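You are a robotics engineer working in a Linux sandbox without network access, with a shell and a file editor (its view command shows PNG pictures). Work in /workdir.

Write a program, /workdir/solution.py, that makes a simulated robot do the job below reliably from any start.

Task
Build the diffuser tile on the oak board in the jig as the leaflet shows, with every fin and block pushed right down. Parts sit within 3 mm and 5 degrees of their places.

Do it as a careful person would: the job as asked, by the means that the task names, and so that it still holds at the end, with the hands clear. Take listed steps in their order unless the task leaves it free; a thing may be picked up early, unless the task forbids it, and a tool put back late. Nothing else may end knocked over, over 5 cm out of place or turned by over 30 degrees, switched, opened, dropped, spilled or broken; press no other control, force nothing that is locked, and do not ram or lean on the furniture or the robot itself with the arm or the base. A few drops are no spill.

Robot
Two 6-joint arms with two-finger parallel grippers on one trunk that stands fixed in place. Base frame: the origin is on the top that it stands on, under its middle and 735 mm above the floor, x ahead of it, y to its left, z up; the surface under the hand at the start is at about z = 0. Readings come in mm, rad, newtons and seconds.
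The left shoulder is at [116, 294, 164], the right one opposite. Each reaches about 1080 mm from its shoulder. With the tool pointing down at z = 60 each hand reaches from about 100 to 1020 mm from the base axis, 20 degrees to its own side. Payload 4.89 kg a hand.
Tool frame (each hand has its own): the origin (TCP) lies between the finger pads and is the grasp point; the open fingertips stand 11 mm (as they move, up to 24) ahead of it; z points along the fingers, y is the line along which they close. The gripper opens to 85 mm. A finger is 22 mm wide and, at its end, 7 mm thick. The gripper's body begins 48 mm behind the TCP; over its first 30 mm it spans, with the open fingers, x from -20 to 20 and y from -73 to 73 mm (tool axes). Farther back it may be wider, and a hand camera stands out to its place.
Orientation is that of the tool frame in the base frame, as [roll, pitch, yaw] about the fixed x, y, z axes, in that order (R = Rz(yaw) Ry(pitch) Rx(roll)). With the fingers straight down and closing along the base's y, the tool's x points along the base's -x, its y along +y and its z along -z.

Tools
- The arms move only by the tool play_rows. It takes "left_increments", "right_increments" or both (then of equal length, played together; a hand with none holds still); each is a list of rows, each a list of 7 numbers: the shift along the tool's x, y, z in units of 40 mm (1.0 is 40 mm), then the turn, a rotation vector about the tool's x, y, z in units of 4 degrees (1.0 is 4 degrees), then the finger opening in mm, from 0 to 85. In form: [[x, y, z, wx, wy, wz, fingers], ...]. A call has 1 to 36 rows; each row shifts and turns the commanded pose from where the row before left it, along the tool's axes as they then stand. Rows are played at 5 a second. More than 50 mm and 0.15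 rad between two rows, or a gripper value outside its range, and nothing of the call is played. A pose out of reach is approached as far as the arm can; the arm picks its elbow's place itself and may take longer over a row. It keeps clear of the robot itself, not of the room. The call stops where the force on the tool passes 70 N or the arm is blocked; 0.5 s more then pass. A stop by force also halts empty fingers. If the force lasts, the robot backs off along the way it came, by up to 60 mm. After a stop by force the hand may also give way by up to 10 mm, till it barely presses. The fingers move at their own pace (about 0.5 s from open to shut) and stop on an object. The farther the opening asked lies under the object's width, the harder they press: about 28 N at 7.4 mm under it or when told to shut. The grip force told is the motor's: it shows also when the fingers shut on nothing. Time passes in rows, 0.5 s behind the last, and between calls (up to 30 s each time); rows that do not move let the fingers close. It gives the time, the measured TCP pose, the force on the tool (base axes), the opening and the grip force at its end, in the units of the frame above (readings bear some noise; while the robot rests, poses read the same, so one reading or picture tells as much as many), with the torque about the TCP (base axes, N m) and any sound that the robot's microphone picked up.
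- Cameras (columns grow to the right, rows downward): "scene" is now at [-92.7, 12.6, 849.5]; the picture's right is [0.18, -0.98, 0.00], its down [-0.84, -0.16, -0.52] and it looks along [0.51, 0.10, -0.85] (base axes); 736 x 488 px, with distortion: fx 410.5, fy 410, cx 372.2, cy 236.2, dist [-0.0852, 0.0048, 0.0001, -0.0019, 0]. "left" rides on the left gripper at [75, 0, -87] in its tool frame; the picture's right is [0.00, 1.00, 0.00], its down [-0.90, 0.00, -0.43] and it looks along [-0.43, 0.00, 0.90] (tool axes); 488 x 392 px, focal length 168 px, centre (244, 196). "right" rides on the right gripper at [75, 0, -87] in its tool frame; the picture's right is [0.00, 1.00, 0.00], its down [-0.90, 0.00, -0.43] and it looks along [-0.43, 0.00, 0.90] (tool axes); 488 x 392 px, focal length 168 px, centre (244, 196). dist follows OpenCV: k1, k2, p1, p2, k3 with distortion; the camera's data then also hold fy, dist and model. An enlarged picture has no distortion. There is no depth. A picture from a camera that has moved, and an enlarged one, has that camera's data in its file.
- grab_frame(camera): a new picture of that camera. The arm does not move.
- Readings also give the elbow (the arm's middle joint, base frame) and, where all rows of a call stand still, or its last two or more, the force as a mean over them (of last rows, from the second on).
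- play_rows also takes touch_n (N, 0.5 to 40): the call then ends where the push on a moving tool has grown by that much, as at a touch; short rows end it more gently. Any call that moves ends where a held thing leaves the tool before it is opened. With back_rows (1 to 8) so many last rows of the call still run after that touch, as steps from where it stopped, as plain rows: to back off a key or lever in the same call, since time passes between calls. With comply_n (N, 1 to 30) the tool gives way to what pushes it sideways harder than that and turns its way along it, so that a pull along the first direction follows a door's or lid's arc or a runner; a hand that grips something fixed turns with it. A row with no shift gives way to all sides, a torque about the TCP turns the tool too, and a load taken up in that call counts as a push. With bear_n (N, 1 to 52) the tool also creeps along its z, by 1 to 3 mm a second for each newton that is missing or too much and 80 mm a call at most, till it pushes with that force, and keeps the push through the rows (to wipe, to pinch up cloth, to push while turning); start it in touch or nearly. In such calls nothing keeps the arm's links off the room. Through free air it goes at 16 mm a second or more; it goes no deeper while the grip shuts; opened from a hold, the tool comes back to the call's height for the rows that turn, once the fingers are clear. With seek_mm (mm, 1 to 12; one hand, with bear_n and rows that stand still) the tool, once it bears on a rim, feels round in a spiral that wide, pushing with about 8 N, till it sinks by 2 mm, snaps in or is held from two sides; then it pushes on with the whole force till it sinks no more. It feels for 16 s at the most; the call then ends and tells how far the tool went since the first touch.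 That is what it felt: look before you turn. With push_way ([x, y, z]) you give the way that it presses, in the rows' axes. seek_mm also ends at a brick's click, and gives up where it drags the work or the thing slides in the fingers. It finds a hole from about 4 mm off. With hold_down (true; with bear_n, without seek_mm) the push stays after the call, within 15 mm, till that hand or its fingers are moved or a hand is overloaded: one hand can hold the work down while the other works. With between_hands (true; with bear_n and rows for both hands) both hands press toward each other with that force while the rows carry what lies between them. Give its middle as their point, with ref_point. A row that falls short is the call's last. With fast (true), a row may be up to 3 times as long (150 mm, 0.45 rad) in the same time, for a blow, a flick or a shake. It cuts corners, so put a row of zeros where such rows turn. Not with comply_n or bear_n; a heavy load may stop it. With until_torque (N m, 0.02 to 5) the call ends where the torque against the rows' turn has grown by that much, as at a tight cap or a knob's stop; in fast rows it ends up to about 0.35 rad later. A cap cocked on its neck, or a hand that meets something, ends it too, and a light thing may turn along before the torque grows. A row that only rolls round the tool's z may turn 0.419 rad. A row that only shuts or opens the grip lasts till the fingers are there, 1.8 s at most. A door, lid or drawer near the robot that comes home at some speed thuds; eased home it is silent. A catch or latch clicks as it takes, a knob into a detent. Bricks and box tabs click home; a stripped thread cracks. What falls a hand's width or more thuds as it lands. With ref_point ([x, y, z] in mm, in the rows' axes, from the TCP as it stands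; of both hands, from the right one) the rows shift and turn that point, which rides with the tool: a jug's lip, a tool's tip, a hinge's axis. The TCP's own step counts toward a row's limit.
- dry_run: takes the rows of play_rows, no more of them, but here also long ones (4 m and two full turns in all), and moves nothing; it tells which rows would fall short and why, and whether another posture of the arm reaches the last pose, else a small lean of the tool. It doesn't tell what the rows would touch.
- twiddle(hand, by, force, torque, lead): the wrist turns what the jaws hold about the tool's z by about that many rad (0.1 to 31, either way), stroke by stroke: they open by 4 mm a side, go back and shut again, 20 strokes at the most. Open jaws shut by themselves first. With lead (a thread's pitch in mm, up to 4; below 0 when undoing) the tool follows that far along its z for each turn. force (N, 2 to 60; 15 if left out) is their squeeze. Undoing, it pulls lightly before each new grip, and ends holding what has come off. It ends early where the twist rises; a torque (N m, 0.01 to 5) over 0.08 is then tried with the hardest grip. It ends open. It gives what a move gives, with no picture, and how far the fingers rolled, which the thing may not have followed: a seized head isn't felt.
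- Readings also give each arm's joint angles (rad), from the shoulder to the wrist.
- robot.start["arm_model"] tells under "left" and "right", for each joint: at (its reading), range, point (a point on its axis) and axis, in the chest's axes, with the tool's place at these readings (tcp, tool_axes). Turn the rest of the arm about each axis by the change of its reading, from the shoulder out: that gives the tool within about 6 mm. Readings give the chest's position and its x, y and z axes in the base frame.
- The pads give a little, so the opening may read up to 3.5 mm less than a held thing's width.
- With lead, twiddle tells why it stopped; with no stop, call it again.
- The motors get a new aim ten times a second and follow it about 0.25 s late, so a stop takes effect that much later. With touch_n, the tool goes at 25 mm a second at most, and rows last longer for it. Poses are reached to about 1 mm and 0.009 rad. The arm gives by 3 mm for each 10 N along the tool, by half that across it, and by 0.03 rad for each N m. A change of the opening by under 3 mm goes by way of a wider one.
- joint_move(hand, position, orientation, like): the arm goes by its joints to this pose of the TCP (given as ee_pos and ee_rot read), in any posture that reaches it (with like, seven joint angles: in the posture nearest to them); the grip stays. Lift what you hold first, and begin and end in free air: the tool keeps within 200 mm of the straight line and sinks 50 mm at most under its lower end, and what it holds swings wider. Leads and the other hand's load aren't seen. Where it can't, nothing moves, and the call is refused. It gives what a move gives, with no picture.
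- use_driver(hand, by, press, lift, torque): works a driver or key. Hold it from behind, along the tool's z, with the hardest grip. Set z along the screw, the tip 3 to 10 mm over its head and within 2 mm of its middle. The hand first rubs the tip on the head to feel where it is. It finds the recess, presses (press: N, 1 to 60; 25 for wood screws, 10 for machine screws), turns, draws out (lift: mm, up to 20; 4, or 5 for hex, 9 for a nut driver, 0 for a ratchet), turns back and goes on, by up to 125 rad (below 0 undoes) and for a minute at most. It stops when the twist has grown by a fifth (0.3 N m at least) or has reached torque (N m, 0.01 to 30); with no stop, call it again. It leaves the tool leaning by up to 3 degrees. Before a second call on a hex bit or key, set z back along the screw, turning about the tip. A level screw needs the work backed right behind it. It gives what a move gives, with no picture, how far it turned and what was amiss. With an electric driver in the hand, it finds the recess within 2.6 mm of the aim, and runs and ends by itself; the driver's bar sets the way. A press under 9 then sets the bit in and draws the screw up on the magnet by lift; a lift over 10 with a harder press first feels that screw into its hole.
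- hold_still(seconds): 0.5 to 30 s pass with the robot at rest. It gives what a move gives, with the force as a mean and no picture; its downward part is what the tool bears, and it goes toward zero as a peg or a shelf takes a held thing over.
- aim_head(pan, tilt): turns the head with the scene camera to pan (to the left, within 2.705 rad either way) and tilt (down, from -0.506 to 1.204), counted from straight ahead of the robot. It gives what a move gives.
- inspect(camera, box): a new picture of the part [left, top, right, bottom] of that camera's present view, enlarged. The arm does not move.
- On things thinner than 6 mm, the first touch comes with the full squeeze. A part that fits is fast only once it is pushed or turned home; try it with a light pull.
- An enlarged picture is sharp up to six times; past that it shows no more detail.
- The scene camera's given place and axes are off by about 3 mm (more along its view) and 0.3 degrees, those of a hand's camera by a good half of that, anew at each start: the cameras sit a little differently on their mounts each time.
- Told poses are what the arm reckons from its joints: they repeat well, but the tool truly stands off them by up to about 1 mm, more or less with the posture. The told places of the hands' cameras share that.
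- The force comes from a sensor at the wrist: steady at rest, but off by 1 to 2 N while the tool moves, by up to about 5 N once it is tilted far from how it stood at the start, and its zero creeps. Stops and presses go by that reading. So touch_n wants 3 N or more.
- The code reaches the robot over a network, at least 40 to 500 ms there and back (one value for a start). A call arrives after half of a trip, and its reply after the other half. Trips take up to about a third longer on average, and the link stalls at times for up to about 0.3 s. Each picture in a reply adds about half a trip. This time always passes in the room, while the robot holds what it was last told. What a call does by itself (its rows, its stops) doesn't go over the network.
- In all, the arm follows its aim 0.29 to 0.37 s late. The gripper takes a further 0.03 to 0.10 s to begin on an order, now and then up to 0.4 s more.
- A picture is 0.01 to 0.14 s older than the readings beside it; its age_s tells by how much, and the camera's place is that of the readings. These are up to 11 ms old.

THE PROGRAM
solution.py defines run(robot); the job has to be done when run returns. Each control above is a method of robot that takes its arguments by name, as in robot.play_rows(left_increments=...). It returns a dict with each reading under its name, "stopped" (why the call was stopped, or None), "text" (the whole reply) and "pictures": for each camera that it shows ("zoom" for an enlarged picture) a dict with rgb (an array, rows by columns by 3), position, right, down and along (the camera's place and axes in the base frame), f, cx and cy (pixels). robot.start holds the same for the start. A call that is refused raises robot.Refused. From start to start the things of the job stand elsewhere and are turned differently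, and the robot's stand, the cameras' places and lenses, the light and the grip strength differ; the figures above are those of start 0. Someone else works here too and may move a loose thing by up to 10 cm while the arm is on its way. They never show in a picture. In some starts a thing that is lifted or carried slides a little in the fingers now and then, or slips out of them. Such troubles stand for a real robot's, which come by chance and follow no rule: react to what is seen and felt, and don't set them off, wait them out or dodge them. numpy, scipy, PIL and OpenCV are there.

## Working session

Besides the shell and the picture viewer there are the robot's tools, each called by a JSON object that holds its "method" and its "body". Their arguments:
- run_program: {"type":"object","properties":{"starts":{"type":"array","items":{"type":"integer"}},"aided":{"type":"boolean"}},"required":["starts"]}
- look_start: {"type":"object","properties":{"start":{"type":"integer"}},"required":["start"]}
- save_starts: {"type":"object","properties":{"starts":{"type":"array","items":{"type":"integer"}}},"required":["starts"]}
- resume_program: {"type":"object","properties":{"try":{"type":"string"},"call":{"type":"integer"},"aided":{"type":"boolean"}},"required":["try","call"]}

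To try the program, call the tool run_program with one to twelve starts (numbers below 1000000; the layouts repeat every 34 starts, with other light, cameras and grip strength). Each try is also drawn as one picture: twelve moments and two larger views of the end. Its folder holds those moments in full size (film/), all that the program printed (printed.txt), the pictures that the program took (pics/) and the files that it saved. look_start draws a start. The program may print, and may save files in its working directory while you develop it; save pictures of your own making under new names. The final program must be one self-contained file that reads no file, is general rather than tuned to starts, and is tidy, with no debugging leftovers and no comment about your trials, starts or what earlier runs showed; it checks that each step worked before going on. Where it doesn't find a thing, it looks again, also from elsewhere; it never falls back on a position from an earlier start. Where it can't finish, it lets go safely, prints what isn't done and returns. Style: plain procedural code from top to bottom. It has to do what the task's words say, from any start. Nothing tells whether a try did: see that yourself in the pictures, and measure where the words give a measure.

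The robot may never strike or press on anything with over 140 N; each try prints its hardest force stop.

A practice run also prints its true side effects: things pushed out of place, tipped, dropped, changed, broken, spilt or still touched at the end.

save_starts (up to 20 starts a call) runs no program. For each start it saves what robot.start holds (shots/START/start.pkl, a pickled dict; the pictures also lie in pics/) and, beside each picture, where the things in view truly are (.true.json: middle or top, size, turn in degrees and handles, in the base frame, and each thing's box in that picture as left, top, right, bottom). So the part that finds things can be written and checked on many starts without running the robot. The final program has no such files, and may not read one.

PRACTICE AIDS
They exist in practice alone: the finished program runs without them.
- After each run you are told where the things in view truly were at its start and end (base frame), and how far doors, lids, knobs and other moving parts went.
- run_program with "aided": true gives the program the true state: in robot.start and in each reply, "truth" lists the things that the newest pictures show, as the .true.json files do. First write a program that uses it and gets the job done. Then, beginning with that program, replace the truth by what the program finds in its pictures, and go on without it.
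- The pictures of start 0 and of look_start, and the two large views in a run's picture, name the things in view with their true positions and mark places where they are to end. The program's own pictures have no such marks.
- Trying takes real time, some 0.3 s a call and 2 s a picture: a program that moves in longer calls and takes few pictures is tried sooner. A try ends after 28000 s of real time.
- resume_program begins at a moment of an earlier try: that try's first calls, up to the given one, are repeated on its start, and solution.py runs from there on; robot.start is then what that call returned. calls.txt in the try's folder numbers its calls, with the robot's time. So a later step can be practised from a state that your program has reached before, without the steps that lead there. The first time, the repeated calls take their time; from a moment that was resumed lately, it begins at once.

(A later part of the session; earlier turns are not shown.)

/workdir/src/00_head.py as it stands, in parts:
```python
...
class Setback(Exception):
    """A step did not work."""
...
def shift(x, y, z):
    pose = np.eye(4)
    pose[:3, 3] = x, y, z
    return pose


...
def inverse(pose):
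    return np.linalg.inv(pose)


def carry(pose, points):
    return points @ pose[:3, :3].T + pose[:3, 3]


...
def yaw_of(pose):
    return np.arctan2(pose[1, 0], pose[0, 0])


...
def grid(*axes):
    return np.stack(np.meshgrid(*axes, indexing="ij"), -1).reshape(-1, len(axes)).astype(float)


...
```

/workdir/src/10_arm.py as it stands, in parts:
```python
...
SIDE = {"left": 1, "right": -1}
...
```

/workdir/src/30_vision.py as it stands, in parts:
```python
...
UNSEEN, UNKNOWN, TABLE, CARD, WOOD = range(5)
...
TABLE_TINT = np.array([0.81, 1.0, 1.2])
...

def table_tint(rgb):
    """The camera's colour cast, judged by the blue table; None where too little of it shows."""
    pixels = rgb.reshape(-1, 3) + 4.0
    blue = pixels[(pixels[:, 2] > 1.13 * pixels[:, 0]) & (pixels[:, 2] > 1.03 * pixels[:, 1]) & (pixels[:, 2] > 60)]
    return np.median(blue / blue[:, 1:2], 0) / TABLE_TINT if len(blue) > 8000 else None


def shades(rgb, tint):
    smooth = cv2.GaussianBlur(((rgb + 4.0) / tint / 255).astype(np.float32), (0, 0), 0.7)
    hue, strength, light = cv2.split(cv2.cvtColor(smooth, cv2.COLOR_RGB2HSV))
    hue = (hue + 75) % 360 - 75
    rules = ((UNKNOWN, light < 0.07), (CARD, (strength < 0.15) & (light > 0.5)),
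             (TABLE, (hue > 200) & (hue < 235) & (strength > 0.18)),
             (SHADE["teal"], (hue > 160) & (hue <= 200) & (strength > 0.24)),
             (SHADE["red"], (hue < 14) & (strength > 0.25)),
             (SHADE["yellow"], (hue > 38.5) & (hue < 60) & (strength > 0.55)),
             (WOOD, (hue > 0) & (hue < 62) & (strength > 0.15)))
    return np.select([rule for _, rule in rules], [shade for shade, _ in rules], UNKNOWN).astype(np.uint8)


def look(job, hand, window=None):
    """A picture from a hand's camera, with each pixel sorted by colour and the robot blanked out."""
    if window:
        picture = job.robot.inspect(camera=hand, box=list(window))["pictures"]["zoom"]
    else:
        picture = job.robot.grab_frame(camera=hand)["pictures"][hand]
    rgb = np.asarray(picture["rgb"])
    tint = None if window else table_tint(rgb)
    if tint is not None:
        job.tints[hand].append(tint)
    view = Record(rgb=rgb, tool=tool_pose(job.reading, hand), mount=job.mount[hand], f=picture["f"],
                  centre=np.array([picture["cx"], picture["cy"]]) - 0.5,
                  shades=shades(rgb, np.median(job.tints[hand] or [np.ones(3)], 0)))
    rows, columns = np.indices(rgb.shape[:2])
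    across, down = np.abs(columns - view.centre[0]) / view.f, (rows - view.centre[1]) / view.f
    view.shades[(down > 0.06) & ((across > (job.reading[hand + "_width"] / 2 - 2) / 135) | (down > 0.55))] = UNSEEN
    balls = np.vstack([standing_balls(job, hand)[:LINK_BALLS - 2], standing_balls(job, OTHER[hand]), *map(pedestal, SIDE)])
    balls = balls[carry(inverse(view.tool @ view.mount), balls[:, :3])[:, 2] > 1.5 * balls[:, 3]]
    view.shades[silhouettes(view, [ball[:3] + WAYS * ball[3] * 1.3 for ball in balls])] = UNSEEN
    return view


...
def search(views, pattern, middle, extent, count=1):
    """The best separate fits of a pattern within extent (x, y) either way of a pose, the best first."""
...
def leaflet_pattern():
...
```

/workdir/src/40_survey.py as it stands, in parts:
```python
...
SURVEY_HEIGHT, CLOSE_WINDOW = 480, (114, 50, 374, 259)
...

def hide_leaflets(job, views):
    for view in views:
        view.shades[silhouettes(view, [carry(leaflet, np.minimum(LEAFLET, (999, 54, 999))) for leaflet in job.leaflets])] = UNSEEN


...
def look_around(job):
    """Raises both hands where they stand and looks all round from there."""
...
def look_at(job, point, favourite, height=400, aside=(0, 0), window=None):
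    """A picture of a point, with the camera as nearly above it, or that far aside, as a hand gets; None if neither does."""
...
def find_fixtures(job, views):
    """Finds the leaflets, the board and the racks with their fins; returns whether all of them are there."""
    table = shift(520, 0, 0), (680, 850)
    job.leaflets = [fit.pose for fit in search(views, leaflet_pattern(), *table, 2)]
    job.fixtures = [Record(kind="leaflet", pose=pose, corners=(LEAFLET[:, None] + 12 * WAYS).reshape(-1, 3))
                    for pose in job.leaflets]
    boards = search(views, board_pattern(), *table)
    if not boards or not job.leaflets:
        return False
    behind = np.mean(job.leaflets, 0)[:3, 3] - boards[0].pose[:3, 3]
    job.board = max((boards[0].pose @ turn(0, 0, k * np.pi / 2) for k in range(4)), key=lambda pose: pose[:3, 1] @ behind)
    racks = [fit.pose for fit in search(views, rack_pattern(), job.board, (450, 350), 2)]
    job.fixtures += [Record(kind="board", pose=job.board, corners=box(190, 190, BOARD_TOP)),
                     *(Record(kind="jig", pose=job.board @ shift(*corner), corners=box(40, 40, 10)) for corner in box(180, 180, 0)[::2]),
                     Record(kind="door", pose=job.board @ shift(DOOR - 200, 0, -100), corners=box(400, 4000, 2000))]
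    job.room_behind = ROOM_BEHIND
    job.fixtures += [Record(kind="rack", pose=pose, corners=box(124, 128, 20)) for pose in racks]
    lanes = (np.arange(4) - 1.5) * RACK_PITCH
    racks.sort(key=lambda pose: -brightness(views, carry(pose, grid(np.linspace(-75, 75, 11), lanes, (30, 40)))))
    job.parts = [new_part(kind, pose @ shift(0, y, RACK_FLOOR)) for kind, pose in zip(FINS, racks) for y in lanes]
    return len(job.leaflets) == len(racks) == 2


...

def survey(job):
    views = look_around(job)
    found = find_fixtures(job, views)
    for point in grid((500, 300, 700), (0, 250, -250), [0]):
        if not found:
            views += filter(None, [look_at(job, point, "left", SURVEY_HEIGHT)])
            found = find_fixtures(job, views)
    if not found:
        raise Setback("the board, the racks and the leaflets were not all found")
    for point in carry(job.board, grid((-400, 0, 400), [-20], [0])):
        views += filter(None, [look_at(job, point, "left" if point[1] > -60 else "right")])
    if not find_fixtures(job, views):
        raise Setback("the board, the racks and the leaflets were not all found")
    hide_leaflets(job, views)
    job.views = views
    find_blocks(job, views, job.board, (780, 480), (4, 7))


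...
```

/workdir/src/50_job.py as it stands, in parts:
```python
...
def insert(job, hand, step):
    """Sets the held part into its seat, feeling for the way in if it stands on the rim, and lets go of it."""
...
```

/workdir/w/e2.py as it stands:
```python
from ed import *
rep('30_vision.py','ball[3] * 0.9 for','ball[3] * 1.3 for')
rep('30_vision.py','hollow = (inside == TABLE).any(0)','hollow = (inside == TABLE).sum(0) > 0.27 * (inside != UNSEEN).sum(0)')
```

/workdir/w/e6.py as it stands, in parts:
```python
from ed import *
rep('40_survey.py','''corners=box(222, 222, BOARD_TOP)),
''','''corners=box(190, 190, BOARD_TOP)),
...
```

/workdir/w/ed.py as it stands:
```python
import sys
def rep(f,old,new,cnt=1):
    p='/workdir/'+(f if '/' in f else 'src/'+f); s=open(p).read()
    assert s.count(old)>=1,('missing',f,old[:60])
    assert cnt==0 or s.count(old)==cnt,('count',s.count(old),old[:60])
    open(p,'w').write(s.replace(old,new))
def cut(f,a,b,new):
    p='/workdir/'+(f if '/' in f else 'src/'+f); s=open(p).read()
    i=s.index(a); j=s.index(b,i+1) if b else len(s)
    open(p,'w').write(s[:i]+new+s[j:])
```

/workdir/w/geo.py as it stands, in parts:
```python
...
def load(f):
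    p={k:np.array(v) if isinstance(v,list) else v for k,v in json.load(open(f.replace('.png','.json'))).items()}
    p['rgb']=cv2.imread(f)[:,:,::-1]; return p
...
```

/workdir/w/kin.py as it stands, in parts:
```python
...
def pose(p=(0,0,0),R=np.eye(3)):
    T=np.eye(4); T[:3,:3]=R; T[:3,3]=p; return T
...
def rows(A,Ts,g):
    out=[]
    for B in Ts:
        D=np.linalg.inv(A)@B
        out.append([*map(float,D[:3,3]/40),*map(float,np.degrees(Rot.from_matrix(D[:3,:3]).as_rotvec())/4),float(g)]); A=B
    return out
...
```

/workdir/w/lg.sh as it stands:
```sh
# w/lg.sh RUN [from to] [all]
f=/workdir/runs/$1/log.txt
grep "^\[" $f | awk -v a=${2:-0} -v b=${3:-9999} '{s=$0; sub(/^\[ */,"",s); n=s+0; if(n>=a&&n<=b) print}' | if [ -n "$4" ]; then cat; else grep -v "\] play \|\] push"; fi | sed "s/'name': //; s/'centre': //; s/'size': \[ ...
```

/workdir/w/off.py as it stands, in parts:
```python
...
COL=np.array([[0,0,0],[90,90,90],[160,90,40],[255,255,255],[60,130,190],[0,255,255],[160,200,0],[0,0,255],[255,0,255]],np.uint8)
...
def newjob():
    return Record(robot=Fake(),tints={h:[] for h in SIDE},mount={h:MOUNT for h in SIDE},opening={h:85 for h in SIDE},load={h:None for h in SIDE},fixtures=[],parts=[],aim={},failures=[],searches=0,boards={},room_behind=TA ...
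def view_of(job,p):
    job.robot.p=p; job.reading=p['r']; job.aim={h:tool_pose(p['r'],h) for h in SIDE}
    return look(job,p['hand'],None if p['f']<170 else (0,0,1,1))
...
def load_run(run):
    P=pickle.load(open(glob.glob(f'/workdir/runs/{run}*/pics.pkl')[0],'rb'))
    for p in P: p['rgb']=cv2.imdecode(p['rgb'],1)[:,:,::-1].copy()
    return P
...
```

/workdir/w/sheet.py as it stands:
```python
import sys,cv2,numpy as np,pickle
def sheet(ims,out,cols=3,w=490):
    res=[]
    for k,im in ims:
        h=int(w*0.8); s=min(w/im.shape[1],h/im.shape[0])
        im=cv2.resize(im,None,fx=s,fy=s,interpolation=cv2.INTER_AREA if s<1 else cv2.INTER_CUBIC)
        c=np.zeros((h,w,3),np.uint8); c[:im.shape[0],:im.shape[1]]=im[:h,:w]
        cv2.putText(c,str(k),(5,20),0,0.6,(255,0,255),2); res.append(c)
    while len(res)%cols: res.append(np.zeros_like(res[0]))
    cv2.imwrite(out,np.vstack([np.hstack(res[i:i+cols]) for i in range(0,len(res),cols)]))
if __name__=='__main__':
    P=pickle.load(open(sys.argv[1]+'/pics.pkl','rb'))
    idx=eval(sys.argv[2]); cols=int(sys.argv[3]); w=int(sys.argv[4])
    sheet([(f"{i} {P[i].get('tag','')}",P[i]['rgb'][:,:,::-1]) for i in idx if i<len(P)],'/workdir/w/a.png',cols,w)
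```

```bash
cd /workdir; W=220 sh w/lg.sh 025_start215; cat w/v1.py; python w/v1.py 025_start215 11,12,13,14,15,16 3 500
```

```text
[ 26   62.9] survey board (530.6,74.2,0.0,90.2) leaf ['(822.8,-157.6,0.0,-178.6)', '(75.2,266.0,0.0,-120.8)'] b(772.7,149.0,6.0,17.8) w(371.2,100.9,6.0,70.8) y(862.5,-12.1,0.0,4.6) y(900.9,249.8,0.0,63.7) y(469.2,-355.7,
[ 36  104.8] calibrate right False board (530.6,74.2,0.0,90.2) mount [ 75.    0.  -86.6]
[ 47  130.2] calibrate right False board (530.6,74.2,0.0,90.2) mount [ 75.    0.  -86.6]
[ 57  154.4] calibrate right False board (530.6,74.2,0.0,90.2) mount [ 75.    0.  -86.6]
from off import *
import sys
P=load_run(sys.argv[1])
idx=eval(sys.argv[2])
for k in idx: print(k,P[k]['hand'],np.array(P[k]['r'][P[k]['hand']+'_ee_pos']),np.degrees(P[k]['r'][P[k]['hand']+'_ee_rot']))
sheet([(k,P[k]['rgb'][:,:,::-1]) for k in idx],'/workdir/w/o.png',int(sys.argv[3]),int(sys.argv[4]))
11 right [530.6  74.4 139.9] [-179.8    0.1   45.1]
12 right [530.8  74.2 139.9] [-179.9    0.   135.1]
13 right [530.8  74.2 140.2] [179.9   0.1 -89.6]
14 right [530.8  74.4 139.3] [179.8  -0.1   0.3]
15 right [530.   74.2 169.3] [179.9  -0.1  45. ]
16 right [530.7  74.1 170.2] [-179.9    0.3  135.2]
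```

View /workdir/w/o.png

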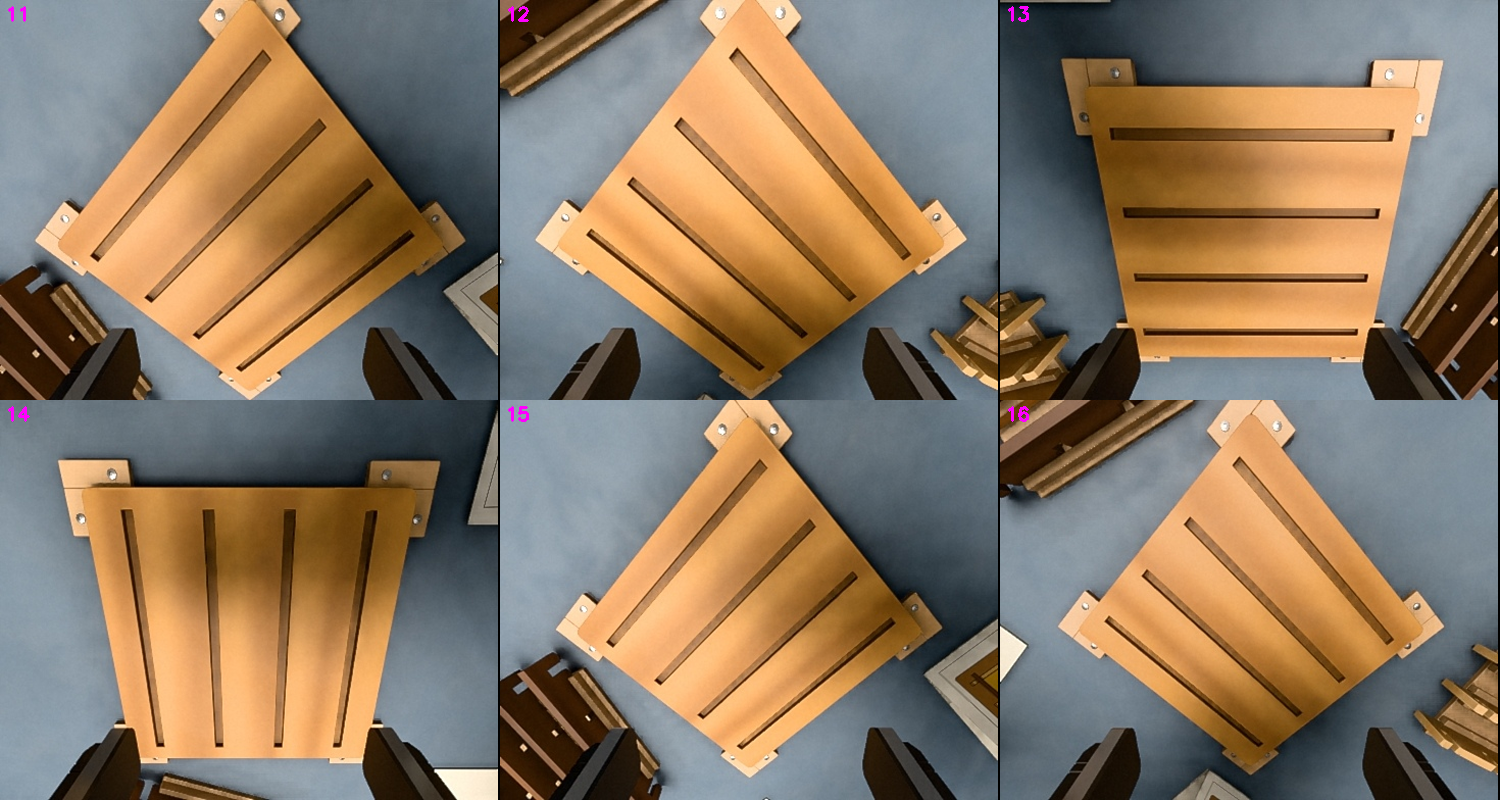

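```bash
cd /workdir; cat > w/t40.py <<'E'
from off import *
run=sys.argv[1]
P=load_run(run); S=list(itertools.takewhile(lambda p:not p['window'],P))
job=newjob(); V=[view_of(job,p) for p in S]
for n in (8,len(V)):
    print(n,[(round(f.score,2),f.pose[:2,3],round(np.degrees(yaw_of(f.pose)))) for f in search(V[:n], leaflet_pattern(), shift(520, 0, 0), (680, 850), 4)])
ims=[]
for k,v in enumerate(V):
    ims+= [(k,v.rgb[:,:,::-1].copy()),(k,COL[v.shades])]
sheet(ims,'/workdir/w/o.png',6,320)
E
cd w; python t40.py 025_start215
```

```text
8 [(np.float64(0.7), array([ 192.8, -169.6]), 0), (np.float64(0.67), array([ 826.4, -157.6]), -180), (np.float64(0.34), array([928.4, 374. ]), 172), (np.float64(0.33), array([394. , 396.8]), -177)]
11 [(np.float64(0.55), array([ 826.4, -157.6]), -180), (np.float64(0.46), array([ 85.5, 234.3]), 16), (np.float64(0.43), array([ 165.8, -166. ]), -1), (np.float64(0.36), array([960. , 348.8]), -167)]
```

View /workdir/w/o.png

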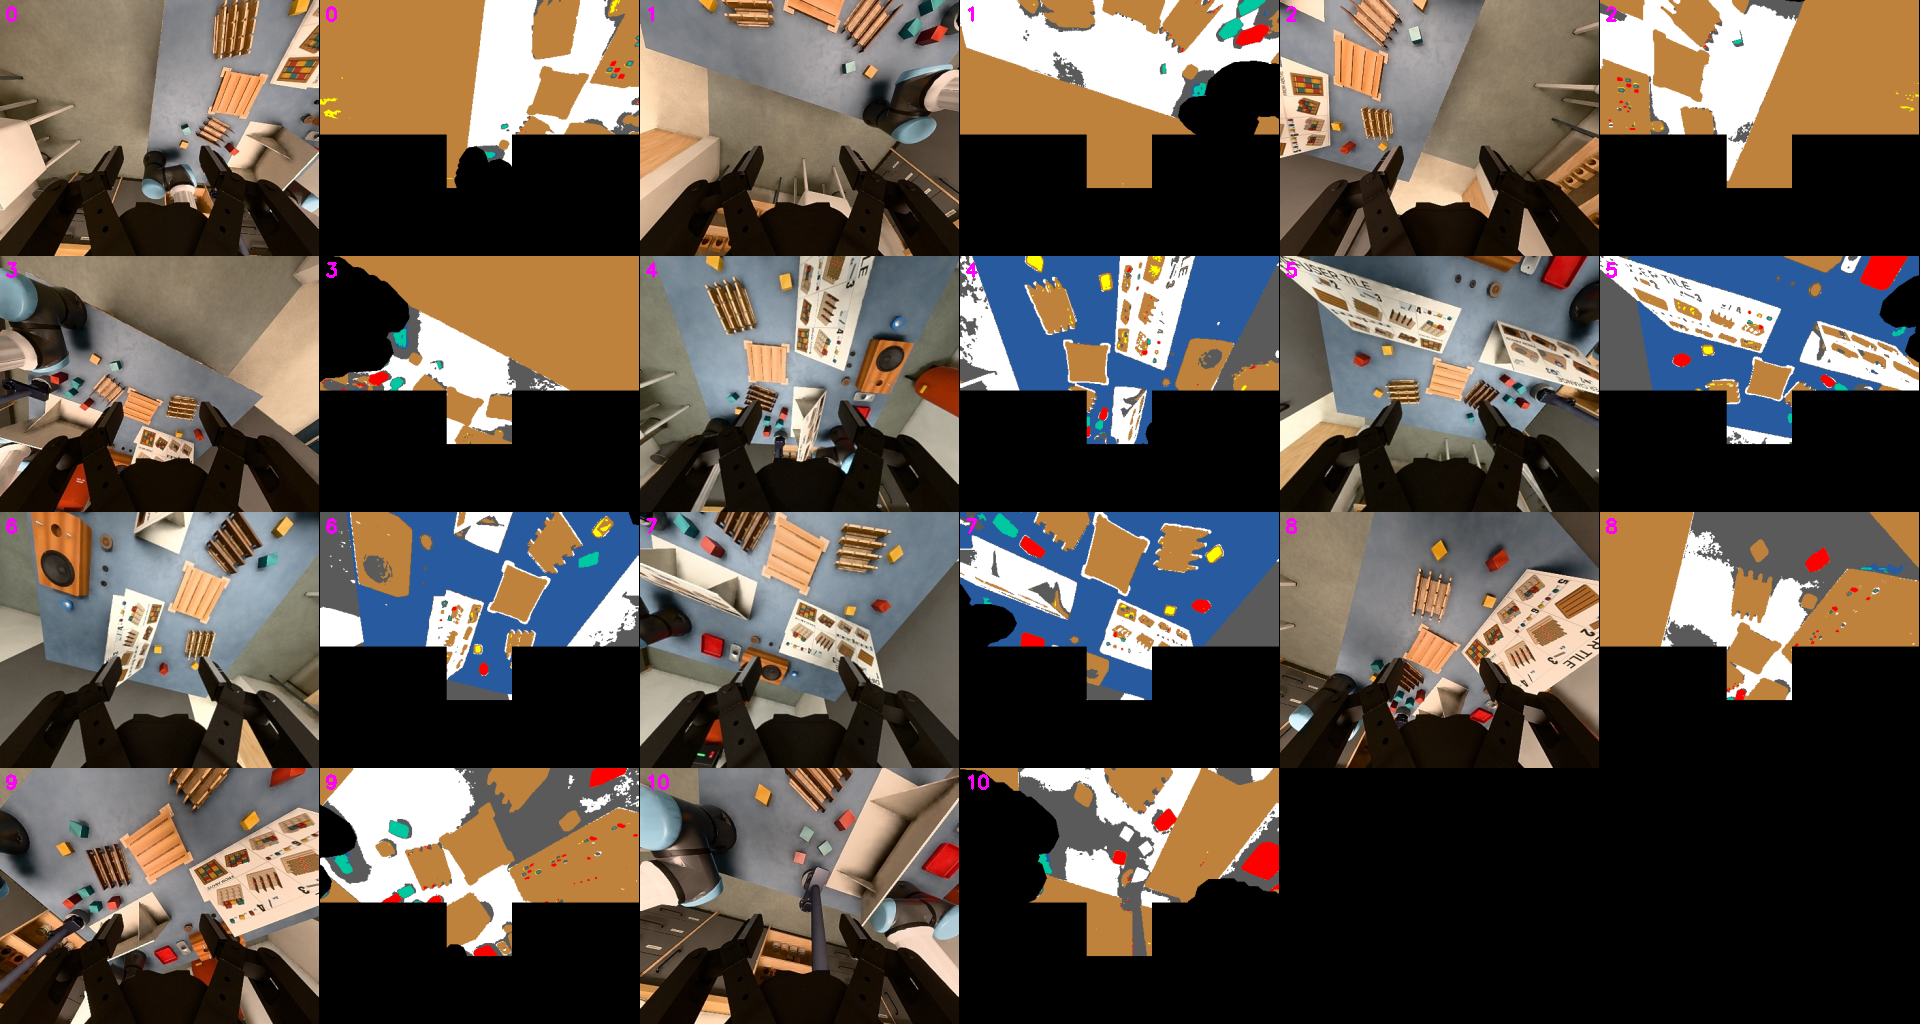

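{"method": "save_starts", "body": {"starts": [5000,5001,5002,5003,5004,5005,5006,5007,5008,5009,5010,5011,5012,5013,5014,5015,5016,5017,5018,5019]}}

```text
shots/5000: start.pkl, pics/000_scene.true.json, pics/000_right.true.json, pics/000_left.true.json
shots/5001: start.pkl, pics/000_scene.true.json, pics/000_right.true.json, pics/000_left.true.json
shots/5002: start.pkl, pics/000_scene.true.json, pics/000_right.true.json, pics/000_left.true.json
shots/5003: start.pkl, pics/000_scene.true.json, pics/000_right.true.json, pics/000_left.true.json
shots/5004: start.pkl, pics/000_scene.true.json, pics/000_right.true.json, pics/000_left.true.json
shots/5005: start.pkl, pics/000_scene.true.json, pics/000_right.true.json, pics/000_left.true.json
shots/5006: start.pkl, pics/000_scene.true.json, pics/000_right.true.json, pics/000_left.true.json
shots/5007: start.pkl, pics/000_scene.true.json, pics/000_right.true.json, pics/000_left.true.json
shots/5008: start.pkl, pics/000_scene.true.json, pics/000_right.true.json, pics/000_left.true.json
shots/5009: start.pkl, pics/000_scene.true.json, pics/000_right.true.json, pics/000_left.true.json
shots/5010: start.pkl, pics/000_scene.true.json, pics/000_right.true.json, pics/000_left.true.json
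shots/5011: start.pkl, pics/000_scene.true.json, pics/000_right.true.json, pics/000_left.true.json
shots/5012: start.pkl, pics/000_scene.true.json, pics/000_right.true.json, pics/000_left.true.json
shots/5013: start.pkl, pics/000_scene.true.json, pics/000_right.true.json, pics/000_left.true.json
shots/5014: start.pkl, pics/000_scene.true.json, pics/000_right.true.json, pics/000_left.true.json
shots/5015: start.pkl, pics/000_scene.true.json, pics/000_right.true.json, pics/000_left.true.json
shots/5016: start.pkl, pics/000_scene.true.json, pics/000_right.true.json, pics/000_left.true.json
shots/5017: start.pkl, pics/000_scene.true.json, pics/000_right.true.json, pics/000_left.true.json
shots/5018: start.pkl, pics/000_scene.true.json, pics/000_right.true.json, pics/000_left.true.json
shots/5019: start.pkl, pics/000_scene.true.json, pics/000_right.true.json, pics/000_left.true.json
```

```bash
cd /workdir/w; cat > t41.py <<'E'
from off import *
def new_tint(rgb):
    pixels = rgb[::2,::2].reshape(-1, 3) + 4.0
    pixels = pixels[pixels[:, 2] > 50]
    blue = pixels[np.argsort(pixels[:, 0] / pixels[:, 2])[:3000]]
    for _ in range(3):
        tint = np.median(blue / blue[:, 1:2], 0) / TABLE_TINT
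        r, g, b = (pixels / tint).T
        blue = pixels[(b > 1.13 * r) & (b > 1.03 * g)]
    return tint, len(blue)*4
np.set_printoptions(precision=2)
if __name__=='__main__':
  seen=set(); rows=[]
  for d in sorted(glob.glob('/workdir/runs/*/pics.pkl')):
    run=d.split('/')[-2]; s=run.split('start')[1]
    if s in seen or int(run[:3])<13 or int(run[:3]) in (16,17,19,21,22,23,24): continue
    seen.add(s)
    P=pickle.load(open(d,'rb')); S=list(itertools.takewhile(lambda p:not p['window'],P))
    for h in SIDE:
        im=[cv2.imdecode(p['rgb'],1)[:,:,::-1] for p in S if p['hand']==h]
        old=[table_tint(i) for i in im]; new=[new_tint(i) for i in im]
        o=np.median([t for t in old if t is not None] or [np.ones(3)],0); n=np.array([t for t,_ in new]); m=np.median(n,0)
        rows.append((m[2]/m[0],f"{s:>4} {h[0]} old {o[::2]} none {sum(t is None for t in old)} new {m[::2]} spread {np.abs(n/m-1).max(0)[::2]} first {(n[0]/m)[::2]} minpx {min(c for _,c in new)} bright {np.mean([i[:200].mean() for i in im]):.0f}"))
  rows.sort(); print(len(rows)); print('\n'.join(r for _,r in rows[:12]+rows[20:-12:8]+rows[-12:]))
E
python t41.py
```

```text
80
 215 l old [1. 1.] none 7 new [1.23 0.85] spread [0.01 0.01] first [1.01 1.  ] minpx 38960 bright 126
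 143 l old [1.08 0.88] none 0 new [1.09 0.88] spread [0.01 0.01] first [1. 1.] minpx 43376 bright 111
 161 r old [1.09 0.89] none 0 new [1.09 0.89] spread [0.01 0.  ] first [1. 1.] minpx 35868 bright 104
 215 r old [1.1 0.9] none 0 new [1.1 0.9] spread [0. 0.] first [1. 1.] minpx 60040 bright 133
 101 l old [1.11 0.91] none 0 new [1.11 0.91] spread [0.01 0.01] first [1. 1.] minpx 42092 bright 133
 211 l old [1.11 0.92] none 0 new [1.12 0.92] spread [0.01 0.  ] first [1. 1.] minpx 43408 bright 116
 212 l old [1.1  0.91] none 0 new [1.1  0.91] spread [0.02 0.01] first [1. 1.] minpx 41128 bright 140
  95 r old [1.08 0.9 ] none 0 new [1.08 0.9 ] spread [0.01 0.  ] first [1. 1.] minpx 53052 bright 98
 207 r old [1.08 0.9 ] none 0 new [1.09 0.9 ] spread [0. 0.] first [1. 1.] minpx 49332 bright 133
 211 r old [1.11 0.94] none 0 new [1.12 0.94] spread [0. 0.] first [1. 1.] minpx 58284 bright 130
 161 l old [1.07 0.9 ] none 0 new [1.07 0.9 ] spread [0. 0.] first [1. 1.] minpx 55848 bright 116
 143 r old [1.07 0.91] none 0 new [1.07 0.9 ] spread [0.01 0.  ] first [1. 1.] minpx 56540 bright 117
  72 r old [1.06 0.91] none 0 new [1.06 0.91] spread [0. 0.] first [1. 1.] minpx 44920 bright 102
 205 r old [1.06 0.94] none 0 new [1.06 0.94] spread [0.01 0.01] first [1. 1.] minpx 53816 bright 98
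 169 r old [1.04 0.95] none 0 new [1.04 0.94] spread [0.01 0.01] first [1. 1.] minpx 55768 bright 115
  78 r old [1.02 0.94] none 0 new [1.02 0.94] spread [0.02 0.02] first [1.01 1.  ] minpx 36140 bright 118
 129 r old [1.06 0.99] none 0 new [1.06 0.99] spread [0.01 0.01] first [1. 1.] minpx 57304 bright 137
 213 l old [1.02 0.99] none 0 new [1.03 0.99] spread [0.02 0.01] first [0.99 1.01] minpx 61664 bright 125
   0 r old [0.97 0.97] none 0 new [0.98 0.97] spread [0. 0.] first [1. 1.] minpx 59096 bright 128
 174 l old [1.03 1.01] none 0 new [1.03 1.02] spread [0.1  0.03] first [1.01 1.  ] minpx 70900 bright 140
 208 r old [0.99 0.99] none 0 new [0.99 0.99] spread [0.01 0.  ] first [0.99 1.  ] minpx 49224 bright 102
   0 l old [0.98 0.98] none 0 new [0.98 0.98] spread [0.01 0.01] first [1. 1.] minpx 34500 bright 123
 105 l old [1.02 1.02] none 0 new [1.02 1.02] spread [0.03 0.02] first [0.98 1.01] minpx 63668 bright 112
 206 r old [0.95 0.96] none 0 new [0.95 0.96] spread [0.01 0.  ] first [1. 1.] minpx 51580 bright 125
 174 r old [1.   1.02] none 0 new [1.   1.02] spread [0.01 0.01] first [0.99 1.01] minpx 53180 bright 118
  89 r old [1.   1.03] none 0 new [1.   1.04] spread [0.01 0.01] first [1. 1.] minpx 60676 bright 120
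 140 r old [0.96 1.01] none 0 new [0.96 1.01] spread [0.01 0.  ] first [1. 1.] minpx 47964 bright 112
 105 r old [0.99 1.04] none 0 new [0.99 1.04] spread [0.01 0.  ] first [1. 1.] minpx 58440 bright 121
 141 r old [0.96 1.01] none 0 new [0.95 1.02] spread [0.02 0.01] first [1. 1.] minpx 52548 bright 115
 141 l old [0.96 1.04] none 0 new [0.94 1.05] spread [0.03 0.01] first [1.01 1.  ] minpx 43004 bright 108
```

```bash
cd /workdir; cat > w/e1.py <<'E'
import sys; sys.path.insert(0,'/workdir/w')
from ed import *
cut('30_vision.py','def table_tint','def shades(','''def table_tint(rgb):
    """The camera's colour cast, judged by the table, which is the bluest large thing in view."""
    pixels = rgb[::2, ::2].reshape(-1, 3) + 4.0
    pixels = pixels[pixels[:, 2] > 0.6 * pixels[:, 2].mean()]
    table = pixels[np.argsort(pixels[:, 0] / pixels[:, 2])[:3000]]
    for _ in range(3):
        tint = np.median(table / table[:, 1:2], 0) / TABLE_TINT
        red, green, blue = (pixels / tint).T
        table = pixels[(blue > 1.13 * red) & (blue > 1.03 * green)]
    return tint


''')
rep('30_vision.py','''    tint = None if window else table_tint(rgb)
    if tint is not None:
        job.tints[hand].append(tint)
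''','''    if not window or not job.tints[hand]:
        job.tints[hand].append(table_tint(rgb))
''')
rep('30_vision.py','np.median(job.tints[hand] or [np.ones(3)], 0)','np.median(job.tints[hand], 0)')
cut('40_survey.py','def survey(job)','    hide_leaflets(job, views)\n    job.views','''def search_table(job, views):
    """Adds views from other places till the board, the racks and the leaflets are all found."""
    for point in grid((500, 300, 700), (0, 250, -250), [0]):
        if find_fixtures(job, views):
            return
        views += filter(None, [look_at(job, point, "left" if len(views) % 2 else "right", SURVEY_HEIGHT)])
    raise Setback("the board, the racks and the leaflets were not all found")


def survey(job):
    views = look_around(job)
    search_table(job, views)
    for point in carry(job.board, grid((-400, 0, 400), [-20], [0])):
        views += filter(None, [look_at(job, point, "left" if point[1] > -60 else "right")])
    search_table(job, views)
''')
rep('40_survey.py','''    return len(job.leaflets) == len(racks) == 2
''','''    return len(job.leaflets) == len(racks) == 2 and all((inverse(job.board) @ pose)[1, 3] > 120 for pose in job.leaflets)
''')
E
python w/e1.py; cd w; python t40.py 025_start215; cat > t42.py <<'E'
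from off import *
np.set_printoptions(precision=2)
rows=[]
for d in sorted(glob.glob('/workdir/shots/*/start.pkl')):
    s=d.split('/')[-2]; st=pickle.load(open(d,'rb'))
    for h in SIDE:
        rgb=np.asarray(st['pictures'][h]['rgb']); t=table_tint(rgb); sh=shades(rgb,t); m=cv2.erode(np.uint8(sh==TABLE),np.ones((9,9)))>0
        g=rgb[...,1].astype(np.float32); noise=np.median(np.abs(g-cv2.GaussianBlur(g,(0,0),1.5))[m]); 
        e=np.hypot(cv2.Sobel(g,-1,1,0),cv2.Sobel(g,-1,0,1)); gb=cv2.GaussianBlur(g,(0,0),2); eb=np.hypot(cv2.Sobel(gb,-1,1,0),cv2.Sobel(gb,-1,0,1))
        sharp=np.percentile(e,99)/np.percentile(eb,99)
        rows.append((s+h[0],t[0],t[2],np.median(g[m]),noise,sharp,m.sum(),np.percentile(g,99)))
print(len(rows))
for k,n in enumerate(('r','b','table','noise','sharp','px','p99'),1):
    r=sorted(rows,key=lambda r:r[k]); print(n,' '.join(f'{x[0]}:{x[k]:.2f}' for x in r[:4]),'| med %.2f |'%r[len(r)//2][k],' '.join(f'{x[0]}:{x[k]:.2f}' for x in r[-4:]))
E
python t42.py; grep -h "survey board" ../runs/025*/log.txt | cut -c1-130
```

```text
8 [(np.float64(0.8), array([ 825.2, -157.6]), -179), (np.float64(0.72), array([ 196.4, -168.4]), 0), (np.float64(0.49), array([262.4, 580.4]), 177), (np.float64(0.41), array([652.4, 579.4]), 179)]
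11 [(np.float64(0.8), array([ 820.4, -162.4]), -180), (np.float64(0.69), array([ 203.6, -170.8]), 1), (np.float64(0.49), array([260. , 580.4]), 176), (np.float64(0.4), array([624.1, 578.6]), 179)]
108
r 5007l:0.95 22r:0.95 2r:0.96 17l:0.96 | med 1.04 | 5019l:1.11 5008r:1.13 18l:1.13 5011r:1.14
b 5008r:0.86 5011r:0.86 5009l:0.87 5009r:0.88 | med 0.96 | 5007l:1.01 16r:1.02 2r:1.04 3r:1.04
table 5002r:90.00 4l:92.00 5001l:92.00 5006r:94.00 | med 132.00 | 5016l:173.00 5003l:180.00 30l:182.00 5008r:206.00
noise 30r:0.52 7r:0.53 32r:0.53 5005r:0.54 | med 0.89 | 5011l:1.49 21r:1.52 5014r:1.58 19r:1.59
sharp 30r:1.82 2r:1.84 33r:1.84 5013l:1.86 | med 2.52 | 1r:3.29 5017r:3.30 18l:3.39 5010l:3.44
px 5001r:27331.00 5000r:32943.00 21l:34704.00 15l:35036.00 | med 47092.00 | 5r:64884.00 5009r:65766.00 0r:69799.00 16r:75345.00
p99 5010l:169.00 29l:171.00 24l:177.00 2l:180.00 | med 224.00 | 5008r:255.00 5011r:255.00 5014r:255.00 5019r:255.00
[ 26   55.9] survey board (531.8,75.0,0.0,-178.8) leaf ['(830.0,-140.8,0.0,177.4)', '(197.6,-167.2,0.0,-0.6)'] b(771.3,176.7,6.0,1
[ 26   57.5] survey board (580.0,75.6,0.0,179.9) leaf ['(818.0,-132.4,0.0,179.5)', '(248.0,-164.8,0.0,0.6)'] b(824.1,110.3,6.0,175
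[ 28   63.0] survey board (532.2,74.9,0.0,179.3) leaf ['(198.8,-168.4,0.0,-0.6)', '(651.2,-185.2,0.0,179.5)'] b(785.1,74.0,6.0,168
[ 26   61.4] survey board (325.7,30.2,0.0,-89.9) leaf ['(579.2,290.0,0.0,-81.4)', '(569.0,-294.4,0.0,89.9)'] b(377.0,248.1,6.0,70.
[ 28   63.1] survey board (325.5,28.8,0.0,-90.1) leaf ['(577.4,243.8,0.0,-76.7)', '(567.2,-300.4,0.0,90.2)'] b(302.6,257.5,6.0,97.
[ 25   53.6] survey board (531.3,74.8,0.0,-179.6) leaf ['(740.0,-187.6,0.0,-174.0)', '(203.6,-169.6,0.0,-0.9)'] b(774.5,185.1,6.0,
[ 26   57.4] survey board (530.7,74.5,0.0,179.9) leaf ['(681.2,-136.0,0.0,179.2)', '(194.6,-169.6,0.0,-0.5)'] b(790.2,201.5,6.0,17
[ 26   66.4] survey board (530.8,75.9,0.0,179.9) leaf ['(814.8,-175.2,0.0,174.2)', '(200.6,-170.2,0.0,0.5)'] b(746.7,-20.7,6.0,2.5
[ 26   63.6] survey board (531.0,74.5,0.0,180.0) leaf ['(712.4,-157.2,0.0,-178.1)', '(194.0,-168.4,0.0,-0.0)'] b(782.9,150.3,6.0,1
[ 28   68.4] survey board (325.1,32.1,0.0,-89.5) leaf ['(576.8,310.4,0.0,-79.7)', '(569.6,-301.0,0.0,89.8)'] b(365.4,236.3,6.0,98.
[ 29   73.4] survey board (467.6,-175.2,0.0,0.7) leaf ['(305.6,63.2,0.0,10.8)', '(793.4,66.8,0.0,179.7)'] b(256.6,-189.0,6.0,162.6
[ 26   62.9] survey board (530.6,74.2,0.0,90.2) leaf ['(822.8,-157.6,0.0,-178.6)', '(75.2,266.0,0.0,-120.8)'] b(772.7,149.0,6.0,17
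```

{"method": "save_starts", "body": {"starts": [5020,5021,5022,5023,5024,5025,5026,5027,5028,5029,5030,5031,5032,5033,5034,5035,5036,5037,5038,5039]}}

```text
shots/5020: start.pkl, pics/000_scene.true.json, pics/000_right.true.json, pics/000_left.true.json
shots/5021: start.pkl, pics/000_scene.true.json, pics/000_right.true.json, pics/000_left.true.json
shots/5022: start.pkl, pics/000_scene.true.json, pics/000_right.true.json, pics/000_left.true.json
shots/5023: start.pkl, pics/000_scene.true.json, pics/000_right.true.json, pics/000_left.true.json
shots/5024: start.pkl, pics/000_scene.true.json, pics/000_right.true.json, pics/000_left.true.json
shots/5025: start.pkl, pics/000_scene.true.json, pics/000_right.true.json, pics/000_left.true.json
shots/5026: start.pkl, pics/000_scene.true.json, pics/000_right.true.json, pics/000_left.true.json
shots/5027: start.pkl, pics/000_scene.true.json, pics/000_right.true.json, pics/000_left.true.json
shots/5028: start.pkl, pics/000_scene.true.json, pics/000_right.true.json, pics/000_left.true.json
shots/5029: start.pkl, pics/000_scene.true.json, pics/000_right.true.json, pics/000_left.true.json
shots/5030: start.pkl, pics/000_scene.true.json, pics/000_right.true.json, pics/000_left.true.json
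shots/5031: start.pkl, pics/000_scene.true.json, pics/000_right.true.json, pics/000_left.true.json
shots/5032: start.pkl, pics/000_scene.true.json, pics/000_right.true.json, pics/000_left.true.json
shots/5033: start.pkl, pics/000_scene.true.json, pics/000_right.true.json, pics/000_left.true.json
shots/5034: start.pkl, pics/000_scene.true.json, pics/000_right.true.json, pics/000_left.true.json
shots/5035: start.pkl, pics/000_scene.true.json, pics/000_right.true.json, pics/000_left.true.json
shots/5036: start.pkl, pics/000_scene.true.json, pics/000_right.true.json, pics/000_left.true.json
shots/5037: start.pkl, pics/000_scene.true.json, pics/000_right.true.json, pics/000_left.true.json
shots/5038: start.pkl, pics/000_scene.true.json, pics/000_right.true.json, pics/000_left.true.json
shots/5039: start.pkl, pics/000_scene.true.json, pics/000_right.true.json, pics/000_left.true.json
```

{"method": "save_starts", "body": {"starts": [5040,5041,5042,5043,5044,5045,5046,5047,5048,5049,5050,5051,5052,5053,5054,5055,5056,5057,5058,5059]}}

```text
shots/5040: start.pkl, pics/000_scene.true.json, pics/000_right.true.json, pics/000_left.true.json
shots/5041: start.pkl, pics/000_scene.true.json, pics/000_right.true.json, pics/000_left.true.json
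shots/5042: start.pkl, pics/000_scene.true.json, pics/000_right.true.json, pics/000_left.true.json
shots/5043: start.pkl, pics/000_scene.true.json, pics/000_right.true.json, pics/000_left.true.json
shots/5044: start.pkl, pics/000_scene.true.json, pics/000_right.true.json, pics/000_left.true.json
shots/5045: start.pkl, pics/000_scene.true.json, pics/000_right.true.json, pics/000_left.true.json
shots/5046: start.pkl, pics/000_scene.true.json, pics/000_right.true.json, pics/000_left.true.json
shots/5047: start.pkl, pics/000_scene.true.json, pics/000_right.true.json, pics/000_left.true.json
shots/5048: start.pkl, pics/000_scene.true.json, pics/000_right.true.json, pics/000_left.true.json
shots/5049: start.pkl, pics/000_scene.true.json, pics/000_right.true.json, pics/000_left.true.json
shots/5050: start.pkl, pics/000_scene.true.json, pics/000_right.true.json, pics/000_left.true.json
shots/5051: start.pkl, pics/000_scene.true.json, pics/000_right.true.json, pics/000_left.true.json
shots/5052: start.pkl, pics/000_scene.true.json, pics/000_right.true.json, pics/000_left.true.json
shots/5053: start.pkl, pics/000_scene.true.json, pics/000_right.true.json, pics/000_left.true.json
shots/5054: start.pkl, pics/000_scene.true.json, pics/000_right.true.json, pics/000_left.true.json
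shots/5055: start.pkl, pics/000_scene.true.json, pics/000_right.true.json, pics/000_left.true.json
shots/5056: start.pkl, pics/000_scene.true.json, pics/000_right.true.json, pics/000_left.true.json
shots/5057: start.pkl, pics/000_scene.true.json, pics/000_right.true.json, pics/000_left.true.json
shots/5058: start.pkl, pics/000_scene.true.json, pics/000_right.true.json, pics/000_left.true.json
shots/5059: start.pkl, pics/000_scene.true.json, pics/000_right.true.json, pics/000_left.true.json
```

{"method": "save_starts", "body": {"starts": [5060,5061,5062,5063,5064,5065,5066,5067,5068,5069,5070,5071,5072,5073,5074,5075,5076,5077,5078,5079]}}

```text
shots/5060: start.pkl, pics/000_scene.true.json, pics/000_right.true.json, pics/000_left.true.json
shots/5061: start.pkl, pics/000_scene.true.json, pics/000_right.true.json, pics/000_left.true.json
shots/5062: start.pkl, pics/000_scene.true.json, pics/000_right.true.json, pics/000_left.true.json
shots/5063: start.pkl, pics/000_scene.true.json, pics/000_right.true.json, pics/000_left.true.json
shots/5064: start.pkl, pics/000_scene.true.json, pics/000_right.true.json, pics/000_left.true.json
shots/5065: start.pkl, pics/000_scene.true.json, pics/000_right.true.json, pics/000_left.true.json
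shots/5066: start.pkl, pics/000_scene.true.json, pics/000_right.true.json, pics/000_left.true.json
shots/5067: start.pkl, pics/000_scene.true.json, pics/000_right.true.json, pics/000_left.true.json
shots/5068: start.pkl, pics/000_scene.true.json, pics/000_right.true.json, pics/000_left.true.json
shots/5069: start.pkl, pics/000_scene.true.json, pics/000_right.true.json, pics/000_left.true.json
shots/5070: start.pkl, pics/000_scene.true.json, pics/000_right.true.json, pics/000_left.true.json
shots/5071: start.pkl, pics/000_scene.true.json, pics/000_right.true.json, pics/000_left.true.json
shots/5072: start.pkl, pics/000_scene.true.json, pics/000_right.true.json, pics/000_left.true.json
shots/5073: start.pkl, pics/000_scene.true.json, pics/000_right.true.json, pics/000_left.true.json
shots/5074: start.pkl, pics/000_scene.true.json, pics/000_right.true.json, pics/000_left.true.json
shots/5075: start.pkl, pics/000_scene.true.json, pics/000_right.true.json, pics/000_left.true.json
shots/5076: start.pkl, pics/000_scene.true.json, pics/000_right.true.json, pics/000_left.true.json
shots/5077: start.pkl, pics/000_scene.true.json, pics/000_right.true.json, pics/000_left.true.json
shots/5078: start.pkl, pics/000_scene.true.json, pics/000_right.true.json, pics/000_left.true.json
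shots/5079: start.pkl, pics/000_scene.true.json, pics/000_right.true.json, pics/000_left.true.json
```

{"method": "save_starts", "body": {"starts": [5080,5081,5082,5083,5084,5085,5086,5087,5088,5089,5090,5091,5092,5093,5094,5095,5096,5097,5098,5099]}}

```text
shots/5080: start.pkl, pics/000_scene.true.json, pics/000_right.true.json, pics/000_left.true.json
shots/5081: start.pkl, pics/000_scene.true.json, pics/000_right.true.json, pics/000_left.true.json
shots/5082: start.pkl, pics/000_scene.true.json, pics/000_right.true.json, pics/000_left.true.json
shots/5083: start.pkl, pics/000_scene.true.json, pics/000_right.true.json, pics/000_left.true.json
shots/5084: start.pkl, pics/000_scene.true.json, pics/000_right.true.json, pics/000_left.true.json
shots/5085: start.pkl, pics/000_scene.true.json, pics/000_right.true.json, pics/000_left.true.json
shots/5086: start.pkl, pics/000_scene.true.json, pics/000_right.true.json, pics/000_left.true.json
shots/5087: start.pkl, pics/000_scene.true.json, pics/000_right.true.json, pics/000_left.true.json
shots/5088: start.pkl, pics/000_scene.true.json, pics/000_right.true.json, pics/000_left.true.json
shots/5089: start.pkl, pics/000_scene.true.json, pics/000_right.true.json, pics/000_left.true.json
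shots/5090: start.pkl, pics/000_scene.true.json, pics/000_right.true.json, pics/000_left.true.json
shots/5091: start.pkl, pics/000_scene.true.json, pics/000_right.true.json, pics/000_left.true.json
shots/5092: start.pkl, pics/000_scene.true.json, pics/000_right.true.json, pics/000_left.true.json
shots/5093: start.pkl, pics/000_scene.true.json, pics/000_right.true.json, pics/000_left.true.json
shots/5094: start.pkl, pics/000_scene.true.json, pics/000_right.true.json, pics/000_left.true.json
shots/5095: start.pkl, pics/000_scene.true.json, pics/000_right.true.json, pics/000_left.true.json
shots/5096: start.pkl, pics/000_scene.true.json, pics/000_right.true.json, pics/000_left.true.json
shots/5097: start.pkl, pics/000_scene.true.json, pics/000_right.true.json, pics/000_left.true.json
shots/5098: start.pkl, pics/000_scene.true.json, pics/000_right.true.json, pics/000_left.true.json
shots/5099: start.pkl, pics/000_scene.true.json, pics/000_right.true.json, pics/000_left.true.json
```

```bash
cd /workdir/w; python t42.py; for s in 204 208 209 212; do echo == $s; W=190 sh lg.sh 025_start$s | grep -n -A7 SETBACK | cut -d: -f2- | cut -d- -f2- | head -34; done
```

```text
268
r 5068r:0.94 5007l:0.95 5069l:0.95 22r:0.95 | med 1.05 | 18l:1.13 5011r:1.14 5065r:1.15 5093l:1.18
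b 5008r:0.86 5011r:0.86 5009l:0.87 5023l:0.88 | med 0.95 | 5058r:1.03 5031r:1.03 2r:1.04 3r:1.04
table 5068r:75.00 5002r:90.00 5029r:91.00 4l:92.00 | med 131.00 | 5003l:180.00 30l:182.00 5065l:189.00 5008r:206.00
noise 5026r:0.48 30r:0.52 5044l:0.52 5051r:0.52 | med 0.89 | 5014r:1.58 5039l:1.58 19r:1.59 5073r:1.66
sharp 5081l:1.79 5044l:1.80 5087l:1.81 30r:1.82 | med 2.54 | 5017r:3.30 5038r:3.32 18l:3.39 5010l:3.44
px 5001r:27331.00 5041r:28716.00 5035l:30002.00 5000r:32943.00 | med 46777.00 | 5061r:68309.00 0r:69799.00 5080r:72317.00 16r:75345.00
p99 5010l:169.00 29l:171.00 5051l:176.00 5062l:176.00 | med 225.00 | 5073r:255.00 5087r:255.00 5093r:255.00 5095r:255.00
== 204
[273  547.1] SETBACK in grasp the arm does not get down to the yellow part [('left', '(933.9,17.7,32.7,172.7)', 63.2)]
[276  559.0] look_closely #31 l y(940.9,16.7,0.0,80.9)
9.1)', 62.9)]
[284  572.2] look_closely #32 l y(940.9,16.7,0.0,-9.3)
[289  582.3] grasp l yellow [40. 40. 26.] (935.2,17.6,32.7,-9.3) tilt 15 open 62.0 gap 2 w 40.0 RELAY
[296  603.6] set_down l (643.0,291.1,32.7,-39.1)
[298  605.4] look_closely #33 l y(647.7,288.1,0.0,51.6)
[302  613.6] grasp l yellow [40. 40. 26.] (647.7,288.1,33.5,-38.4) tilt 0 open 62.0 gap 14 w 40.0 
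[311  629.8] press_home yellow block of the front row done
[316  643.0] look_closely #34 r t(141.4,-23.3,0.0,20.1)
== 208
394.3,133.5,-169.6)', 28.3)]
394.0,133.4,-170.0)', 28.3)]
[198  398.6] fit_part #27 teal score 0.87 mid [ 420.  -374.3   21.5] yaw -83 tilt 88 TRUE None
391.9,57.4,-149.4)', 62.3)]
[214  443.9] fit_part #30 teal score 0.82 mid [ 418.9 -373.7   20.6] yaw 97 tilt 89 TRUE None
391.4,40.7,-149.2)', 42.3)]
[229  487.1] fit_part #33 teal score 0.87 mid [ 431.3 -380.1   19.9] yaw -45 tilt 90 TRUE None
[234  507.8] grasp r teal [40. 40. 46.] (421.0,-395.8,40.7,-142.7) tilt 23 open 62.0 gap 2 w 39.9 RELAY
[241  527.7] set_down r (144.9,-130.3,39.8,-89.0)
[243  532.2] look_closely #34 r t(144.0,-154.4,0.0,93.9)
[247  540.7] grasp r teal [40. 40. 46.] (144.0,-154.4,53.5,-86.1) tilt 0 open 62.0 gap 14 w 39.9 
[257  559.7] press_home teal block of the back row done
[261  567.8] look_closely #35 r r(375.9,-315.2,0.0,19.3)
== 209
[ 74  159.6] SETBACK in play the birch part slipped out of the fingers [('left', '(744.4,121.1,135.9,156.5)', 0.0)]
[ 75  160.3] SETBACK in play stopped in row 1 (left hand): the held thing left the tool; the commanded pose is now the measured one [('left', '(743.8,121.0,135.5,156.3)', 0.0)]
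[ 84  170.0] fit_part #20 birch score 0.49 mid [755.4 150.6  19.3] yaw -34 tilt 89 TRUE None
[ 92  193.1] grasp l birch [167.  46.   6.] (793.6,124.2,38.8,145.8) tilt 1 open 56.0 gap 1 w 45.9 RELAY
[ 98  206.2] set_down l (510.2,242.0,25.4,65.5)
[105  215.8] fit_part #23 birch score 0.90 mid [530.7 284.1   3.6] yaw -114 tilt 93 TRUE None
[112  237.5] grasp l birch [167.  46.   6.] (511.6,240.9,22.7,65.6) tilt 0 open 68.0 gap 8 w 45.9 RELAY
[122  263.4] hand_over from left 
[128  284.6] set_down r (499.7,284.5,49.9,151.4)
-
2.1,73.5,85.1)', 27.5)]
[343  691.9] fit_part #40 yellow score 0.94 mid [713.3  -1.1  13. ] yaw -94 tilt 2 TRUE None
[345  697.9] look_closely #41 l y(713.3,-1.9,0.0,87.4)
[349  706.0] grasp l yellow [40. 40. 26.] (713.3,-1.9,33.5,-92.6) tilt 0 open 62.0 gap 14 w 40.0 
[357  721.2] press_home yellow block of the front row done
[360  729.9] look_closely #42 l t(114.4,42.3,0.0,94.9)
[364  738.3] grasp l teal [40. 40. 46.] (114.4,42.3,53.5,4.9) tilt 0 open 62.0 gap 15 w 40.0 
[372  754.5] press_home teal block of the front row done
== 212
[ 90  213.4] SETBACK in play the birch part slipped out of the fingers [('left', '(783.6,149.5,135.9,174.9)', 0.0)]
[ 91  214.4] SETBACK in play stopped in row 1 (left hand): the held thing left the tool; the commanded pose is now the measured one [('left', '(783.4,149.4,135.3,174.8)', 0.0)]
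[ 98  223.8] fit_part #21 birch score 0.46 mid [778.5 150.   29.6] yaw 175 tilt 1 TRUE None
[100  235.1] look_closely #22 l b(778.9,150.4,6.0,-4.6)
[104  245.2] grasp l birch [167.   6.  46.] (778.9,150.4,55.9,175.4) tilt 0 open 28.0 gap 11 w 6.0 
[114  263.1] press_home birch fin 4 done
[117  268.0] look_closely #23 l w(360.1,155.7,6.0,-92.6)
[121  277.6] grasp l walnut [167.   6.  40.] (360.1,155.7,49.9,87.4) tilt 0 open 28.0 gap 4 w 6.0 
[130  296.0] press_home walnut fin 1 done
```

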